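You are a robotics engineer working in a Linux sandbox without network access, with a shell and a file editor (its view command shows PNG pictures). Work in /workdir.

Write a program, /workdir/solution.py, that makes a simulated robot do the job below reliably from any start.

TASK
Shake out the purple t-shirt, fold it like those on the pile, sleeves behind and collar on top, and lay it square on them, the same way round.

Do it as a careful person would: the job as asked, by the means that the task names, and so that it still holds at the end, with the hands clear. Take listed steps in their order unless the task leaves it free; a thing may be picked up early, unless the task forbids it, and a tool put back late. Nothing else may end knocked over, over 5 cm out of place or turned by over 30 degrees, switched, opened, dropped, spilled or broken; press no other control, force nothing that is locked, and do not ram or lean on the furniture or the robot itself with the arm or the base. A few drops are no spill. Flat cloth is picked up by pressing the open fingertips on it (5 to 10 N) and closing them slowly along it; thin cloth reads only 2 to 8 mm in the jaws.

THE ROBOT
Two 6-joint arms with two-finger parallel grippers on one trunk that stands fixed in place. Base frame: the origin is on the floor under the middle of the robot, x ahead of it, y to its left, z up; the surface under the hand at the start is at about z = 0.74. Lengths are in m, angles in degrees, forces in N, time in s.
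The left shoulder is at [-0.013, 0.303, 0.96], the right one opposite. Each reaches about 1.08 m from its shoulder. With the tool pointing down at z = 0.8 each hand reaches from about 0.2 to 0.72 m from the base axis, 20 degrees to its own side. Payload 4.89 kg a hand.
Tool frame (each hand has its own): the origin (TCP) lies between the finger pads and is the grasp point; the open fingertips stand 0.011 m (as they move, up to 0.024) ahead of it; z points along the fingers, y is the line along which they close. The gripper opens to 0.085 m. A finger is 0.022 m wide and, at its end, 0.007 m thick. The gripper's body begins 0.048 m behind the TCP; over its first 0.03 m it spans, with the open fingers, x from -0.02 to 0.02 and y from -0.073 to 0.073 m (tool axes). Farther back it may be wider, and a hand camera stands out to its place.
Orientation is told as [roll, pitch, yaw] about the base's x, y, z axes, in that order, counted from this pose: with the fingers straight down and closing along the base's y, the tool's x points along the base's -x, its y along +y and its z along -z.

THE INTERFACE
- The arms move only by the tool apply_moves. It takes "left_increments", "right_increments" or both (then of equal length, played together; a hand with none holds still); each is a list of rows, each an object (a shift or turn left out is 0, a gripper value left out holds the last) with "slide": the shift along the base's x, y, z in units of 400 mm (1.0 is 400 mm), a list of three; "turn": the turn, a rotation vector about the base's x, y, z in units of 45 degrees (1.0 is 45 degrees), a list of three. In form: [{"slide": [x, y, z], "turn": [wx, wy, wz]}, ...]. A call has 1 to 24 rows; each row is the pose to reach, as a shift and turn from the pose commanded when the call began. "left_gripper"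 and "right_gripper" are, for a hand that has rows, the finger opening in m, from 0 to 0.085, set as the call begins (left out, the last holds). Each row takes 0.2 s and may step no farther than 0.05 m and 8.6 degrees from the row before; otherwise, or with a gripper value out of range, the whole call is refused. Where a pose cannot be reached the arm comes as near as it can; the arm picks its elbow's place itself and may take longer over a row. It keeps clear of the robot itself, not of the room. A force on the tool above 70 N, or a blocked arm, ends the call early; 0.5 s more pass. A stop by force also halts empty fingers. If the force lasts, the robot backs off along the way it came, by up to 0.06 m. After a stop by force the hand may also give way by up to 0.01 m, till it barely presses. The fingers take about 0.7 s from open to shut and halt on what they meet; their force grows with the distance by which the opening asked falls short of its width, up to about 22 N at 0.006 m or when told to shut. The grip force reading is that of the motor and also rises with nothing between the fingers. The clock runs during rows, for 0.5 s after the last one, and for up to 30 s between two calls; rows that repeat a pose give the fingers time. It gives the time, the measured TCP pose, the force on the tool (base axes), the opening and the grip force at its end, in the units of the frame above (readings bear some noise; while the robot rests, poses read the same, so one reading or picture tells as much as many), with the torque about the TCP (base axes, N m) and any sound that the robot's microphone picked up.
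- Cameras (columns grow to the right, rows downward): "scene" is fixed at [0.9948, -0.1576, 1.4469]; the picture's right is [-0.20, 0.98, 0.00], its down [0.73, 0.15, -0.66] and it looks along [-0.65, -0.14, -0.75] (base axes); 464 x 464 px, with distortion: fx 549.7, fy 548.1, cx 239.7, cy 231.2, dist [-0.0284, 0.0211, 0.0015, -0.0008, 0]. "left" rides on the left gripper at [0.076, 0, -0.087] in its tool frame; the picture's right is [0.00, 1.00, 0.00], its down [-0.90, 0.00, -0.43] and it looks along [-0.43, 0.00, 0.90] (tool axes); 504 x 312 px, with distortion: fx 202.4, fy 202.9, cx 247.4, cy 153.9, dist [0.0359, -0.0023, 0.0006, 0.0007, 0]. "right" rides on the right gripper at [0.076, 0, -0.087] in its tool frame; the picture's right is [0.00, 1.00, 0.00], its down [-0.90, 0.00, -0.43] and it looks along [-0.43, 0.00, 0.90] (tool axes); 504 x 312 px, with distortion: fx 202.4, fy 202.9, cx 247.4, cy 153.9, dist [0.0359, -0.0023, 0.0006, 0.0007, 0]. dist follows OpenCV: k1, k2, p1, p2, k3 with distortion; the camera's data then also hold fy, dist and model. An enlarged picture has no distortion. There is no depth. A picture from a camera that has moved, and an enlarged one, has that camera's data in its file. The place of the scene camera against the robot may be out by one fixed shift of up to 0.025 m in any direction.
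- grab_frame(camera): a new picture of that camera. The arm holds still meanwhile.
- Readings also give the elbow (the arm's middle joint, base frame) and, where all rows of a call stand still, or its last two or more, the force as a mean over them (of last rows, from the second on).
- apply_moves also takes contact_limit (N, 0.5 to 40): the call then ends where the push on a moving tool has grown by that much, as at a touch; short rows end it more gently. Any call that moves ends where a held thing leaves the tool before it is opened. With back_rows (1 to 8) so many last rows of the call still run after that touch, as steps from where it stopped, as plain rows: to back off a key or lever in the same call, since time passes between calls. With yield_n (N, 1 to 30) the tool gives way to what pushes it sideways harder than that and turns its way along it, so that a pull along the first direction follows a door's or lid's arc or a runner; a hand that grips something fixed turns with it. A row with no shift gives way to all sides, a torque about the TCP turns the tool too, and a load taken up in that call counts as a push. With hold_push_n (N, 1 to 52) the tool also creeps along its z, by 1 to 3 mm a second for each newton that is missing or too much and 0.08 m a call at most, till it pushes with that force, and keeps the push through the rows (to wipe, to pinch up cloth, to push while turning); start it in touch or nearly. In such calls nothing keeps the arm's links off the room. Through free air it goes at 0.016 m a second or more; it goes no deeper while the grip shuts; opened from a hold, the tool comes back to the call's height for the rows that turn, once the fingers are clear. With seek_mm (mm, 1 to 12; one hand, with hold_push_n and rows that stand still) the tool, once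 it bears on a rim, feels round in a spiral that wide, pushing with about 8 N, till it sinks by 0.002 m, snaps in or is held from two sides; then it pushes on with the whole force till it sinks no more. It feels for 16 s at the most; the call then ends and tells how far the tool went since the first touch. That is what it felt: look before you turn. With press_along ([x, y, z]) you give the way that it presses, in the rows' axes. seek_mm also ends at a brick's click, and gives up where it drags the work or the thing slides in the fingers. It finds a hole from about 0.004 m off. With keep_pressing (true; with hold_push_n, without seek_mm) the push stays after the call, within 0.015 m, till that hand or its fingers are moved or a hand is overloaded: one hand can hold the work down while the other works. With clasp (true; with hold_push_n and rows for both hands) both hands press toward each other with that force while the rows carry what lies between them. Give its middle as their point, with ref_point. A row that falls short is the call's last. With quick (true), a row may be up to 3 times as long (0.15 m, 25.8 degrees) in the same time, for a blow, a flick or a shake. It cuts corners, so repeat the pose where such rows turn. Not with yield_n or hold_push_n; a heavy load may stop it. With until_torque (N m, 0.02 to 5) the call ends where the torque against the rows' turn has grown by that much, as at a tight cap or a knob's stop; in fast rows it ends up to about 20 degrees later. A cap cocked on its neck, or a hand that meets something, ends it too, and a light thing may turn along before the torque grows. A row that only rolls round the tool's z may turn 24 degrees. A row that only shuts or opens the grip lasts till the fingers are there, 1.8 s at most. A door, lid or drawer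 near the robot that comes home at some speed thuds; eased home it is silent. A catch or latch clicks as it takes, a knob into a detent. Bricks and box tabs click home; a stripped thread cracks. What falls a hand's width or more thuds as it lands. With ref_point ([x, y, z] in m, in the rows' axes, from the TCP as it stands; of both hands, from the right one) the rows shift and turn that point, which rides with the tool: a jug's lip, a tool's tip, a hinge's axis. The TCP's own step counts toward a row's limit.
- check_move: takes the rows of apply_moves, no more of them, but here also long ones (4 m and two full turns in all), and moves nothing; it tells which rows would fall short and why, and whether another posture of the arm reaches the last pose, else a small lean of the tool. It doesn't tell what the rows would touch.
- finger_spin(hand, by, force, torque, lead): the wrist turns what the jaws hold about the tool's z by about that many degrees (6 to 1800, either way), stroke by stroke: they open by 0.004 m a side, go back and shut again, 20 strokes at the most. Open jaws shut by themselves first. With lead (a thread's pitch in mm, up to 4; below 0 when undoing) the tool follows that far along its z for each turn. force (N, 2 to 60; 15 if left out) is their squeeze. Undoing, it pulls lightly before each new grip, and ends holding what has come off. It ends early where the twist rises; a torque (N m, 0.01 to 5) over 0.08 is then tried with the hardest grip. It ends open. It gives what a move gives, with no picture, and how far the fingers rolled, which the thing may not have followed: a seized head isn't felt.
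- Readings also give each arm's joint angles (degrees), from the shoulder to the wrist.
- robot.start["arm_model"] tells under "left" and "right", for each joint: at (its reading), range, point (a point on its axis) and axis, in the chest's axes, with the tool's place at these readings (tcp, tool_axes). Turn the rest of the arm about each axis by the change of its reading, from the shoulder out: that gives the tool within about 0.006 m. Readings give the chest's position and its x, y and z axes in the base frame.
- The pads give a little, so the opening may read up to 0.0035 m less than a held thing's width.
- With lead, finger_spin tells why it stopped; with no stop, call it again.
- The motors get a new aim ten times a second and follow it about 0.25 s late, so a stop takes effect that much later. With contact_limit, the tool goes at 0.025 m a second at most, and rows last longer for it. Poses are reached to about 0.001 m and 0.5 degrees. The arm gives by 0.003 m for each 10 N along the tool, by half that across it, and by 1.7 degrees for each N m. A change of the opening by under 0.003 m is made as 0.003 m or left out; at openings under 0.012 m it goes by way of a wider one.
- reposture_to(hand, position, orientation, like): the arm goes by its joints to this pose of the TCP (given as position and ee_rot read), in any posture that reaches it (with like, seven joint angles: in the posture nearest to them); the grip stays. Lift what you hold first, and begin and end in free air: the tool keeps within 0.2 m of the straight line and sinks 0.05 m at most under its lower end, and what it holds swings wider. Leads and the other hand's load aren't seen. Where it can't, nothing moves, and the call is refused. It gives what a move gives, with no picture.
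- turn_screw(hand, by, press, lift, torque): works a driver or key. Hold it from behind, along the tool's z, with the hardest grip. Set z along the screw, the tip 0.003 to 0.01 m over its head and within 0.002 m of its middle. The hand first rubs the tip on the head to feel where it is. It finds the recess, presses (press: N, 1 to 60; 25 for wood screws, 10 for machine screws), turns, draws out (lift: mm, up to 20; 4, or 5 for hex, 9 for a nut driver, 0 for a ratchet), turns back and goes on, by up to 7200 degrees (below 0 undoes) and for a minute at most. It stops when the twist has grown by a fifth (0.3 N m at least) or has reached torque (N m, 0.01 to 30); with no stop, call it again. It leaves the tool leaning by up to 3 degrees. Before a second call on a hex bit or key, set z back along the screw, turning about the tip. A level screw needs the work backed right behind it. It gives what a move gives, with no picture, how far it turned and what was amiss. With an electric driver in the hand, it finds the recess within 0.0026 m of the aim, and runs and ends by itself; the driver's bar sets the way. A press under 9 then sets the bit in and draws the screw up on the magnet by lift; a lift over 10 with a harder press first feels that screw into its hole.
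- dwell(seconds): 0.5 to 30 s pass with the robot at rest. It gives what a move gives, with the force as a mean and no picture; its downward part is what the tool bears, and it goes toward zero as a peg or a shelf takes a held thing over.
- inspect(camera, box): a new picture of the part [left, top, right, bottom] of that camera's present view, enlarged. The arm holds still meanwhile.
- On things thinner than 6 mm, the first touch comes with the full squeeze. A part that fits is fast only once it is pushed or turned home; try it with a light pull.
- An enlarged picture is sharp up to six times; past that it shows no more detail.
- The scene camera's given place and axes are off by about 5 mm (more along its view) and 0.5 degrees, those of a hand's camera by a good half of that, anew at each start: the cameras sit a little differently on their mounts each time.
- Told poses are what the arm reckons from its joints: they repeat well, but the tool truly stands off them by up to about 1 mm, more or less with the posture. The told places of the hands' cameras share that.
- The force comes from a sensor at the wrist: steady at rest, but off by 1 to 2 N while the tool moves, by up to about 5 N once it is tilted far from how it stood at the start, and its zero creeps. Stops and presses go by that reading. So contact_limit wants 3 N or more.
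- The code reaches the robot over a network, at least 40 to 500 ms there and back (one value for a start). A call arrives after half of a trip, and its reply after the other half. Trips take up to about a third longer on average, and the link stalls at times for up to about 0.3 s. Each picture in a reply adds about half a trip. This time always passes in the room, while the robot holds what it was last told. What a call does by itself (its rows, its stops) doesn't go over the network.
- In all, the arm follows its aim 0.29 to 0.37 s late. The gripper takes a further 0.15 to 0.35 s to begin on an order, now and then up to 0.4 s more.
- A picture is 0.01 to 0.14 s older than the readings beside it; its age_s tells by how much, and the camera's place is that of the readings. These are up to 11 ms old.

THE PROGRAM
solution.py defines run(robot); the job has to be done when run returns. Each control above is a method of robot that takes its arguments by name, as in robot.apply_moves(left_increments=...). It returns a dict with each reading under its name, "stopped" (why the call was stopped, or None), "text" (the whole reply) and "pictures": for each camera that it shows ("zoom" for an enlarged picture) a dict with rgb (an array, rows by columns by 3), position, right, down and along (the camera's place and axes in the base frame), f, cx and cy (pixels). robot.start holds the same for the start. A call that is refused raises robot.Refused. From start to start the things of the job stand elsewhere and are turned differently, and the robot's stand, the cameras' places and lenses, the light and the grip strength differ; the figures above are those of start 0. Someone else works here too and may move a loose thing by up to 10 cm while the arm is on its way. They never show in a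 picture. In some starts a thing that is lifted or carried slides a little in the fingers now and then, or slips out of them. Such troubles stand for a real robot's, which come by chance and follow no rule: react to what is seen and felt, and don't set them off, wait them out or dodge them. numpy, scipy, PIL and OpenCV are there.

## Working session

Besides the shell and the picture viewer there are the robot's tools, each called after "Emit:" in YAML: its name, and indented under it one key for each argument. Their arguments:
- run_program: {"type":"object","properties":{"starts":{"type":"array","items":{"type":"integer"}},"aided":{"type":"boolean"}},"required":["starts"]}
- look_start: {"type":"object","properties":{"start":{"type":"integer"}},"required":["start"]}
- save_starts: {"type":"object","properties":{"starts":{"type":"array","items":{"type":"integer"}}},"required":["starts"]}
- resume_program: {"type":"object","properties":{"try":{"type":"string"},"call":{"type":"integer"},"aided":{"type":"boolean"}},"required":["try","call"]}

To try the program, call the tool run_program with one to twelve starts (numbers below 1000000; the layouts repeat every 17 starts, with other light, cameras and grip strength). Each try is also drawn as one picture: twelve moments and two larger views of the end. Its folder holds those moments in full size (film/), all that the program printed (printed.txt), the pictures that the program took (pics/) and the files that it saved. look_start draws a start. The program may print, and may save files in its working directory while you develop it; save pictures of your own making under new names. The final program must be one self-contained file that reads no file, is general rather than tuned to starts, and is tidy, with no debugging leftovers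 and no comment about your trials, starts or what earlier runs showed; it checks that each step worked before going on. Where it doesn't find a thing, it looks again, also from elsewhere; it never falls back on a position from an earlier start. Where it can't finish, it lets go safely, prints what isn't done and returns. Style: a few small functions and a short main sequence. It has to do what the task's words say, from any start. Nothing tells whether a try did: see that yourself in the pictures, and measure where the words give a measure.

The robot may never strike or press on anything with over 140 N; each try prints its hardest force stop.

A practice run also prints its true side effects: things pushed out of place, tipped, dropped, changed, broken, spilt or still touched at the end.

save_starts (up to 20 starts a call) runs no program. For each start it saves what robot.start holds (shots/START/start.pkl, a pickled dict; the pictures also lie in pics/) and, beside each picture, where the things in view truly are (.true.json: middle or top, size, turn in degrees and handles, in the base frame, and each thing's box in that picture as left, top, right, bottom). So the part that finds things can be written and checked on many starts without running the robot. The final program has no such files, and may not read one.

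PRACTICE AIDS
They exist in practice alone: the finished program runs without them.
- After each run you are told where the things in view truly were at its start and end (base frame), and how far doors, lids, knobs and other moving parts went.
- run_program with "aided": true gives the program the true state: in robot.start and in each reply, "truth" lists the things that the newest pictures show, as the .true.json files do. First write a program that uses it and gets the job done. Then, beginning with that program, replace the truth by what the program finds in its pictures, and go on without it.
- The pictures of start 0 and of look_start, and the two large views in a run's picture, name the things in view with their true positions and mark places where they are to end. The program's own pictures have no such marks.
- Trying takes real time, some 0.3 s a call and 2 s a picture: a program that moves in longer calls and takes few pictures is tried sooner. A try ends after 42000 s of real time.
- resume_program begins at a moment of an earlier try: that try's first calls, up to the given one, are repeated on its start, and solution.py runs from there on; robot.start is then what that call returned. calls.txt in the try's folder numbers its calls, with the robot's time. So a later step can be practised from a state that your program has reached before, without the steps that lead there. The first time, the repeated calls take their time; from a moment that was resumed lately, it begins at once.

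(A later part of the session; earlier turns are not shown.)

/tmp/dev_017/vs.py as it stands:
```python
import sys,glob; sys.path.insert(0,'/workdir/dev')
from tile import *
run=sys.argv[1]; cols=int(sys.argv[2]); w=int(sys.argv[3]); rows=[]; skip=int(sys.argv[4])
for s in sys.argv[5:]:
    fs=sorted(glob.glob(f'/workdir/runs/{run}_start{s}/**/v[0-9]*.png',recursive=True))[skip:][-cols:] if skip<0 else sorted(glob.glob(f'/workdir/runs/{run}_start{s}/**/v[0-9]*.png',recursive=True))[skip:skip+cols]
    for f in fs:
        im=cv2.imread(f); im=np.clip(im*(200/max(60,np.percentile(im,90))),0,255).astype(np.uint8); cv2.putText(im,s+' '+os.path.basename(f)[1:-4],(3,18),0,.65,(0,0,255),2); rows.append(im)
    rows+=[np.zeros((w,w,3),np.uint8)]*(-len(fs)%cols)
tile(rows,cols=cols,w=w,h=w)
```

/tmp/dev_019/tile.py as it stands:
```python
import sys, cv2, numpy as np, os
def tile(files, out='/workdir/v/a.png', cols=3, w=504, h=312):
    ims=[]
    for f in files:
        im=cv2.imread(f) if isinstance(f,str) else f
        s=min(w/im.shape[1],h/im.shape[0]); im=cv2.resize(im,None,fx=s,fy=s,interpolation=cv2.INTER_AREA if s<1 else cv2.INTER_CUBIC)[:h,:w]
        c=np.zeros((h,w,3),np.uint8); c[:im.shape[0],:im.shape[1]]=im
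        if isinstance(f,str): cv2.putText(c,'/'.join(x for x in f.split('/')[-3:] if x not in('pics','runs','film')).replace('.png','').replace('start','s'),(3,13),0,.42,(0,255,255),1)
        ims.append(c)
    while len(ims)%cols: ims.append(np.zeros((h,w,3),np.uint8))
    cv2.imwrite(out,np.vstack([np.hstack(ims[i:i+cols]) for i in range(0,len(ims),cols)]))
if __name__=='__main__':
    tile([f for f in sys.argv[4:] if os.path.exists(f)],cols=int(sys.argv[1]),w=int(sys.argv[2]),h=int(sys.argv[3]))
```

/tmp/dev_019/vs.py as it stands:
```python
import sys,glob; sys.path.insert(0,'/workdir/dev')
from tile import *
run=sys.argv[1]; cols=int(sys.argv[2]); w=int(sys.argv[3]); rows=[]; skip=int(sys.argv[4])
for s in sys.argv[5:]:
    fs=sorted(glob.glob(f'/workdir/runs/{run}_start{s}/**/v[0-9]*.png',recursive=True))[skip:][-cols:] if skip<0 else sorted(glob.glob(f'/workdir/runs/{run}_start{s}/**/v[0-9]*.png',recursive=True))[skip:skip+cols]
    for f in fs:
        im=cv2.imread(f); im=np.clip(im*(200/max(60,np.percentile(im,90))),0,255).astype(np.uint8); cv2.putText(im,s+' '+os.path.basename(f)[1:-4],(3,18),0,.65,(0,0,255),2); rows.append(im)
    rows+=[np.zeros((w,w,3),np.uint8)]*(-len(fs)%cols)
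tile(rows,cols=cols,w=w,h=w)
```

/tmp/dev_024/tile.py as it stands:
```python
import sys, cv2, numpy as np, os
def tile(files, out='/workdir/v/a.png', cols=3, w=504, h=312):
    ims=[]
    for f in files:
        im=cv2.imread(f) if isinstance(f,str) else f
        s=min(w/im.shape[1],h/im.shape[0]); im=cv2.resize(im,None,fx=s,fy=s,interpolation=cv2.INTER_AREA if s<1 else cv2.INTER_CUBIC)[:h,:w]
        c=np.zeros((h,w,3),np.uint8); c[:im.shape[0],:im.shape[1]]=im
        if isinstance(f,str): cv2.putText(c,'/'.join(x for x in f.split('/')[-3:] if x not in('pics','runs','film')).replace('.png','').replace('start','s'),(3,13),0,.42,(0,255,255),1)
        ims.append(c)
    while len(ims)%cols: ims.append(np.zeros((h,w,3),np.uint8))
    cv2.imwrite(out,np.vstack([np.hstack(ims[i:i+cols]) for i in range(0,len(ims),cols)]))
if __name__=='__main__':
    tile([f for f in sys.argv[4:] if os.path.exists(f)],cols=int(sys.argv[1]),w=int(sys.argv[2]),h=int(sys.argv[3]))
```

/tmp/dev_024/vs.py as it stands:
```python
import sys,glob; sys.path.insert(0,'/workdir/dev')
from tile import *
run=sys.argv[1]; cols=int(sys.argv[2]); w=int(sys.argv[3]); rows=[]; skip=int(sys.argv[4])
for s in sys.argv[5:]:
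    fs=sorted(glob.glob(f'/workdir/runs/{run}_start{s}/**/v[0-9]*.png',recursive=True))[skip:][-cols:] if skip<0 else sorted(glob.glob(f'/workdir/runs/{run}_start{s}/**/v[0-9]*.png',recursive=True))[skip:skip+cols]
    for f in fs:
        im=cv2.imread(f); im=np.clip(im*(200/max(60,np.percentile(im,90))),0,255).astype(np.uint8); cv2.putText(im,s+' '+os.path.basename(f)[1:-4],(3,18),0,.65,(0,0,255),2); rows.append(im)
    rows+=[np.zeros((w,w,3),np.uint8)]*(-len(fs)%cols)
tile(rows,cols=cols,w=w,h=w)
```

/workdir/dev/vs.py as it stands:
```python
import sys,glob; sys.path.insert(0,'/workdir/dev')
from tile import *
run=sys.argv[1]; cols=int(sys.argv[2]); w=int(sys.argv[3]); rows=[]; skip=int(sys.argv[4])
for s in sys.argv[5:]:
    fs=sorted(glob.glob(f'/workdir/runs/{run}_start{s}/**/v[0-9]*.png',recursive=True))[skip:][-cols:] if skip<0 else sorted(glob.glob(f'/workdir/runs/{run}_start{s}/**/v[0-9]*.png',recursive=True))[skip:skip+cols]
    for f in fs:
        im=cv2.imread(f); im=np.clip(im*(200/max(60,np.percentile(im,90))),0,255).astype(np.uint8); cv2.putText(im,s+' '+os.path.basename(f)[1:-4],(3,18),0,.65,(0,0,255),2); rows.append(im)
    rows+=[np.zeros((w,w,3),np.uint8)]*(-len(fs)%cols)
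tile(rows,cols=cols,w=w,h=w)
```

```bash
cd /workdir; for s in 49 55 58 61 63; do echo == $s; sed "s/{'centre.*//" runs/025_start$s/log.txt | grep -v "SHORT\|see pink\|route\|peek\|release" | sed -n '/fold_in_half/,$p' | awk '!(/rect/ && $0==p){print} /rect/{p=$0}' | cut -c1-200 | head -48; done
```

```text
== 49
 268.8 fold_in_half call 116
 268.8   strip [0.883, -0.036] 152.3 [[-0.082, 0.078], [-0.089, 0.086], [-0.096, 0.094], [-0.098, 0.1], [-0.104, 0.103]]
 268.8   plan [[0.847, -0.091], [0.906, 0.027]] None cpu 0.5
 268.8   plan [[0.843, -0.098], [0.91, 0.034]] (36, []) cpu 0.2
 268.8       right closing 152 from [0.843, -0.098, 0.0, -6.969, -13.283, 62.317] to [0.535, 0.063, 0.034, -19.925, 10.453, 62.317] leans [15, 11, 7, 15, 22, 22, 22]
 268.8       left closing 132 from [0.91, 0.034, 0.0, -11.091, -10.099, -137.683] to [0.607, 0.199, 0.034, -20.694, 11.588, -137.683] leans [15, 11, 8, 15, 24, 24, 24]
 281.4   pinch True ('right', 0.0016, [-0.014, 0.007, 0.004], [3.0, -1.8, 6.9]) ('left', 0.0036, [-0.011, 0.012, 0.008], [1.4, -1.2, 8.3])
 293.0   see purple 12 call 126 [0.613, 0.107] area 0.0435 emblem 0 whole True 
 295.4   rect [0.617, -0.226] -24.0 [0.176, 0.209] extent [[-0.092, -0.107], [0.091, 0.112]]
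 295.4   pile [0.617, -0.226] -24.0
 295.4   rect [0.615, 0.109] 155.0 [0.2, 0.224] extent [[-0.108, -0.116], [0.104, 0.12]]
 295.4   overhang [[-0.3, 0.135], [0.312, -0.142]]
 295.4 plan_hang call 128
 295.4   plan [[0.666, -0.001], [0.732, 0.14]] (18, []) cpu 0.8
 295.4       right closing 155 from [0.666, -0.001, 0.0, 0.0, 0.0, 65.0] to [0.513, -0.265, 0.067, -33.987, 15.848, 66.0] leans [0, 0, 0, 0, 0, 0, 8, 15, 22, 30, 38, 38]
 295.4       left closing 155 from [0.732, 0.14, 0.0, 0.0, 0.0, -115.0] to [0.576, -0.122, 0.067, -33.987, 15.848, -114.0] leans [0, 0, 0, 0, 0, 7, 15, 15, 22, 30, 38, 38]
 308.5   pinch True ('right', 0.0068, [-0.021, 0.011, 0.008], [2.4, -1.0, 11.7]) ('left', 0.0032, [-0.021, 0.009, 0.009], [2.4, -2.2, 11.4])
 327.3   see purple 13 call 141 [0.62, -0.227] area 0.0439 emblem 39 whole True 
 327.3   pile [0.626, -0.233] -24.4
 327.3   rect [0.62, -0.225] -26.0 [0.213, 0.213] extent [[-0.109, -0.111], [0.113, 0.114]]
 327.3   overhang [[0.006, 0.002], [0.017, -0.015]]
 327.3   untidy [1.28, 0.32, 0.27, 0.39, 0.32]
 327.3 plan_hang call 141
 327.3   plan [[0.578, -0.111], [0.504, -0.263]] (23, []) cpu 1.3
 327.3       left closing -26 from [0.578, -0.111, 0.042, 0.0, 0.0, -116.0] to [0.593, -0.125, 0.067, -33.705, 16.439, -114.364] leans [0, 0, 0, 8, 8, 11, 15, 15, 22, 30, 38, 38]
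 327.3       right closing -26 from [0.504, -0.263, 0.042, 0.0, 0.0, 64.0] to [0.523, -0.279, 0.067, -33.705, 16.439, 65.636] leans [0, 0, 0, 0, 0, 0, 8, 15, 22, 30, 38, 38]
 340.2   pinch True ('left', 0.0036, [0.022, -0.011, 0.007], [-4.4, 2.3, 13.4]) ('right', 0.0068, [0.021, -0.01, 0.007], [-5.7, 1.4, 12.4])
 355.2   see purple 14 call 154 [0.629, -0.24] area 0.046 emblem 39 whole True 
 355.2   pile [0.635, -0.233] -25.3
 355.2   rect [0.629, -0.236] -26.0 [0.223, 0.212] extent [[-0.115, -0.109], [0.121, 0.115]]
 355.2   overhang [[0.023, -0.004], [0.012, -0.013]]
 355.2   untidy [1.68, 0.36, 0.23, 0.45, 0.46]
 355.2 plan_tug call 154
 355.2   plan [[0.587, -0.113], [0.506, -0.278]] (16, []) cpu 1.2
 355.2       left closing -26 from [0.587, -0.113, 0.042, 0.0, 0.0, -116.0] to [0.602, -0.109, 0.064, -20.223, 9.863, -116.0] leans [0, 8, 15, 22]
 355.2       right closing -26 from [0.506, -0.278, 0.042, 0.0, 0.0, 64.0] to [0.519, -0.285, 0.064, -20.223, 9.863, 64.0] leans [0, 8, 15, 22]
 366.5   pinch True ('left', 0.0028, [0.017, -0.008, 0.005], [-4.0, 2.7, 10.7]) ('right', 0.0064, [0.017, -0.008, 0.007], [-4.1, 0.8, 10.2])
 374.1   see purple 15 call 164 [0.632, -0.241] area 0.0465 emblem 39 whole True 
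 374.1   pile [0.636, -0.234] -25.3
 374.1   rect [0.632, -0.238] -25.0 [0.225, 0.212] extent [[-0.116, -0.109], [0.12, 0.114]]
 374.1   overhang [[0.023, -0.008], [0.013, -0.01]]
 374.1   untidy [1.75, 0.37, 0.19, 0.42, 0.41]
 374.1 plan_tug call 164
 374.1   plan [[0.588, -0.116], [0.51, -0.283]] (16, []) cpu 0.8
 374.1       left closing -25 from [0.588, -0.116, 0.042, 0.0, 0.0, -115.0] to [0.603, -0.109, 0.064, -20.392, 9.509, -115.0] leans [0, 8, 15, 22]
 374.1       right closing -25 from [0.51, -0.283, 0.042, 0.0, 0.0, 65.0] to [0.519, -0.287, 0.064, -20.392, 9.509, 65.0] leans [0, 8, 15, 22]
 385.3   pinch True ('left', 0.0032, [0.018, -0.009, 0.006], [-3.7, 2.7, 10.3]) ('right', 0.0068, [0.018, -0.008, 0.004], [-4.6, 0.7, 8.8])
 392.9   see purple 16 call 174 [0.635, -0.24] area 0.0467 emblem 38 whole True 
== 55
 287.0 fold_in_half call 104
 287.0   strip [0.903, -0.319] -144.9 [[-0.084, 0.082], [-0.094, 0.084], [-0.094, 0.084], [-0.088, 0.086], [-0.086, 0.088]]
 287.0   plan [[0.934, -0.377], [0.854, -0.273]] (320, []) cpu 0.6
 287.0       right closing -145 from [0.934, -0.377, 0.0, 0.0, 0.0, 125.118] to [0.651, -0.576, 0.034, -18.404, -12.943, 125.118] leans [0, 8, 8, 15, 22, 22, 22]
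 287.0       left closing -105 from [0.854, -0.273, 0.0, -50.739, 13.484, -194.882] to [0.579, -0.477, 0.034, -32.39, 24.128, -194.882] leans [52, 40, 40, 40, 34, 34, 40]
 304.3   pinch True ('right', 0.0073, [-0.014, -0.009, 0.005], [2.1, 1.1, 6.8]) ('left', 0.0035, [-0.007, -0.008, 0.013], [0.9, 1.1, 7.8])
 316.5   see purple 11 call 114 [0.645, -0.497] area 0.0389 emblem 0 whole True 
 319.3   rect [0.432, -0.666] -33.0 [0.174, 0.208] extent [[-0.089, -0.107], [0.091, 0.11]]
 319.3   pile [0.432, -0.666] -33.0
 319.3   rect [0.643, -0.497] -141.0 [0.184, 0.215] extent [[-0.098, -0.11], [0.097, 0.116]]
 319.3   overhang [[-0.233, -0.101], [0.275, 0.082]]
 319.3 plan_hang call 116
 319.3   plan [[0.756, -0.496], [0.668, -0.387]] None cpu 0.9
 319.3 plan_hang call 116
 319.3   plan [[0.708, -0.445]] (30, []) cpu 0.1
 319.3       right closing -141 from [0.708, -0.445, 0.0, 0.0, 0.0, -51.0] to [0.396, -0.642, 0.067, -18.88, 23.314, -123.0] leans [0, 0, 0, 0, 0, 0, 8, 17, 24, 31, 31, 30]
 332.5   pinch True ('right', 0.0064, [-0.022, -0.018, 0.007], [2.9, 1.7, 11.9])
 350.8   see purple 12 call 130 [0.432, -0.67] area 0.0405 emblem 35 whole True 
 350.8   pile [0.435, -0.671] -33.9
 350.8   rect [0.434, -0.669] -33.0 [0.184, 0.227] extent [[-0.097, -0.118], [0.099, 0.119]]
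 350.8   overhang [[-0.004, 0.001], [-0.001, -0.004]]
 350.8   untidy [0.11, 0.23, 0.22, 0.37, 0.33]
 353.6 end
== 58
 491.5 fold_in_half call 190
 491.5   strip [0.948, 0.057] 153.5 [[-0.085, 0.074], [-0.087, 0.094], [-0.089, 0.096], [-0.093, 0.095], [-0.09, 0.089]]
 491.5   plan [[0.903, 0.006], [0.979, 0.115]] (56, []) cpu 0.4
 491.5       right closing 153 from [0.903, 0.006, 0.0, -10.04, -20.136, 63.5] to [0.627, 0.144, 0.034, -20.136, 10.04, 63.5] leans [22, 11, 8, 15, 22, 22, 22]
 491.5       left closing 113 from [0.979, 0.115, 0.0, -20.634, -8.972, -156.5] to [0.666, 0.281, 0.034, -22.728, 14.653, -156.5] leans [22, 11, 17, 24, 27, 27, 27]
 507.1   pinch True ('right', 0.0032, [-0.016, 0.008, 0.007], [2.1, -1.4, 7.6]) ('left', 0.0032, [-0.006, 0.011, 0.012], [-0.9, -1.5, 7.7])
 522.7 end
== 61
 175.8 fold_in_half call 72
 175.8   strip [0.618, 0.394] -65.5 [[-0.085, 0.086], [-0.085, 0.084], [-0.082, 0.071], [-0.074, 0.07], [-0.07, 0.073]]
 175.8   plan [[0.682, 0.411], [0.563, 0.354]] (250, []) cpu 0.8
 175.8       left closing -66 from [0.682, 0.411, 0.0, 0.0, 0.0, 24.498] to [0.83, 0.086, 0.034, 6.22, -13.65, 24.498] leans [0, 8, 8, 15, 15, 15, 15]
 175.8       right closing -66 from [0.563, 0.354, 0.0, -40.949, -18.66, 24.498] to [0.709, 0.034, 0.034, -31.619, -39.134, 24.498] leans [45, 46, 46, 47, 50, 50, 50]
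 192.0   pinch True ('left', 0.0032, [0.007, -0.016, 0.005], [-0.8, 1.9, 7.2]) ('right', 0.0027, [0.006, -0.016, 0.012], [-3.2, 3.2, 8.4])
 204.5   see purple 8 call 84 [0.745, 0.11] area 0.0339 emblem 0 whole True 
 207.2   rect [0.746, -0.17] 14.0 [0.176, 0.21] extent [[-0.09, -0.107], [0.092, 0.113]]
 207.2   pile [0.746, -0.17] 14.0
 207.2   rect [0.745, 0.108] -66.0 [0.161, 0.212] extent [[-0.084, -0.109], [0.087, 0.117]]
 207.2   overhang [[-0.255, -0.091], [0.286, 0.041]]
 207.2 plan_hang call 86
 207.2   plan [[0.763, 0.212], [0.656, 0.164]] None cpu 1.1
 207.2 plan_hang call 86
 207.2   plan [[0.712, 0.183]] (33, []) cpu 0.2
 207.2       right closing -66 from [0.712, 0.183, 0.0, 0.0, 0.0, 24.0] to [0.705, -0.18, 0.067, -37.308, -8.401, -76.0] leans [0, 0, 0, 0, 0, 0, 8, 15, 24, 31, 38, 38]
 217.8   pinch True ('right', 0.0083, [0.014, -0.025, 0.009], [-1.5, 2.7, 12.9])
 235.3   see purple 9 call 99 [0.763, -0.17] area 0.0317 emblem 45 whole True 
 235.3   pile [0.746, -0.17] 14.0
 235.3   rect [0.766, -0.169] 102.0 [0.212, 0.156] extent [[-0.119, -0.082], [0.11, 0.085]]
 235.3   overhang [[-0.014, -0.028], [-0.018, 0.012]]
 235.3   untidy [1.22, 2.59, 0.35, 0.66, 0.34]
 235.3 plan_tug call 99
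 235.3   plan [[0.696, -0.249], [0.864, -0.214]] None cpu 1.0
 235.3 plan_hang call 99
 235.3   plan [[0.697, -0.244], [0.861, -0.209]] None cpu 0.3
 235.3 plan_hang call 99
 235.3   plan [[0.778, -0.222]] (28, []) cpu 0.2
 235.3       right closing 102 from [0.778, -0.222, 0.042, 0.0, 0.0, 12.0] to [0.733, -0.174, 0.067, -36.681, -7.797, -76.0] leans [0, 0, 0, 0, 0, 0, 8, 15, 22, 30, 38, 38]
 247.5   pinch True ('right', 0.0068, [-0.004, 0.028, 0.01], [1.1, -6.1, 12.8])
 263.8   see purple 10 call 113 [0.776, -0.153] area 0.0283 emblem 40 whole True 
 263.8   pile [0.743, -0.165] 14.0
 263.8   rect [0.775, -0.154] 37.0 [0.189, 0.163] extent [[-0.099, -0.085], [0.099, 0.093]]
 263.8   overhang [[-0.001, -0.057], [0.014, 0.004]]
 263.8   untidy [0.31, 2.3, 0.68, 0.57, 0.61]
 263.8 plan_tug call 113
 263.8   plan [[0.676, -0.136], [0.766, -0.255]] (28, []) cpu 1.1
 263.8       left closing 37 from [0.676, -0.136, 0.042, 0.0, 0.0, -53.0] to [0.667, -0.101, 0.064, -22.483, -7.551, -53.0] leans [0, 8, 17, 24]
 263.8       right closing 37 from [0.766, -0.255, 0.042, 9.027, -11.98, 127.0] to [0.706, -0.257, 0.064, -28.473, -12.065, 127.0] leans [15, 17, 22, 31]
 280.2   pinch True ('left', 0.0032, [0.016, 0.011, 0.008], [-2.2, -2.1, 7.5]) ('right', 0.0015, [0.016, 0.012, -0.032], [-0.9, -1.3, 6.0])
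 288.5   see purple 11 call 123 [0.76, -0.148] area 0.0355 emblem 44 whole True 
 288.5   pile [0.743, -0.165] 14.0
 288.5   rect [0.763, -0.148] 32.0 [0.197, 0.203] extent [[-0.112, -0.11], [0.106, 0.115]]
 288.5   overhang [[0.001, -0.041], [0.021, 0.014]]
 288.5   untidy [0.63, 0.71, 0.93, 0.69, 1.3]
 288.5 plan_tug call 123
 288.5   plan [[0.647, -0.128], [0.73, -0.261]] (20, []) cpu 1.1
 288.5       left closing 32 from [0.647, -0.128, 0.042, 0.0, 0.0, -58.0] to [0.647, -0.102, 0.064, -23.055, -5.563, -58.0] leans [0, 8, 17, 24]
== 63
 235.5 fold_in_half call 101
 235.5   strip [0.94, -0.26] -166.9 [[-0.089, 0.092], [-0.098, 0.098], [-0.097, 0.098], [-0.097, 0.096], [-0.101, 0.102]]
 235.5   plan [[0.941, -0.327], [0.924, -0.196]] None cpu 0.4
 235.5   plan [[0.943, -0.335], [0.923, -0.188]] None cpu 0.1
 237.8   see purple 13 call 103 [0.732, -0.308] area 0.0802 emblem 0 whole True 
 237.8   strip [0.937, -0.261] -166.9 [[-0.087, 0.091], [-0.098, 0.098], [-0.096, 0.097], [-0.097, 0.096], [-0.1, 0.101]]
 237.8   plan [[0.931, -0.33], [0.915, -0.198]] (233, []) cpu 0.3
 237.8       right closing -167 from [0.931, -0.33, 0.0, 0.0, 0.0, 103.081] to [0.619, -0.402, 0.034, -21.916, -5.092, 103.081] leans [0, 8, 8, 15, 22, 22, 22]
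 237.8       left closing -102 from [0.915, -0.198, 0.0, -44.03, 9.294, -191.919] to [0.563, -0.287, 0.034, -20.466, 11.985, -191.919] leans [45, 31, 24, 17, 15, 15, 24]
 248.3   pinch True ('right', 0.0032, [-0.017, -0.004, 0.005], [2.4, 0.7, 7.5]) ('left', 0.0048, [-0.005, -0.004, 0.013], [-0.9, 2.1, 7.3])
 264.2   see purple 14 call 113 [0.618, -0.331] area 0.039 emblem 0 whole True 
 266.8   rect [0.471, -0.576] -22.0 [0.176, 0.209] extent [[-0.09, -0.107], [0.091, 0.112]]
 266.8   pile [0.471, -0.576] -22.0
 266.8   rect [0.617, -0.328] -148.0 [0.2, 0.203] extent [[-0.107, -0.113], [0.104, 0.112]]
 266.8   overhang [[-0.258, -0.048], [0.305, 0.049]]
 266.8 plan_hang call 115
 266.8   plan [[0.728, -0.351], [0.645, -0.218]] (323, []) cpu 0.8
 266.8       right closing -148 from [0.728, -0.351, 0.0, 0.0, 0.0, -58.0] to [0.378, -0.622, 0.067, -27.03, 0.798, -112.0] leans [0, 0, 0, 0, 0, 0, 0, 11, 21, 27, 27, 27]
 266.8       left closing -148 from [0.645, -0.218, 0.0, -15.898, 25.441, -58.0] to [0.436, -0.478, 0.067, -13.512, 35.776, -112.0] leans [30, 30, 30, 30, 30, 31, 60, 60, 45, 46, 46, 38]
 280.2   pinch True ('right', 0.0083, [-0.019, -0.012, 0.008], [2.7, 2.1, 11.6]) ('left', 0.006, [-0.019, -0.013, 0.008], [1.4, 0.7, 11.5])
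 297.6   see purple 15 call 128 [0.471, -0.579] area 0.0409 emblem 36 whole True 
 297.6   pile [0.478, -0.582] -22.6
 297.6   rect [0.471, -0.578] -26.0 [0.203, 0.209] extent [[-0.107, -0.107], [0.107, 0.114]]
 297.6   overhang [[0.004, 0.0], [0.006, -0.016]]
 297.6   untidy [0.87, 0.47, 0.29, 0.48, 0.11]
 300.2 end
```

```bash
cd /workdir; python3 dev/vs.py 025 17 150 2 31 36 39 43 45 47 49 55 58 61 63 91
```

```text
(no output)
```

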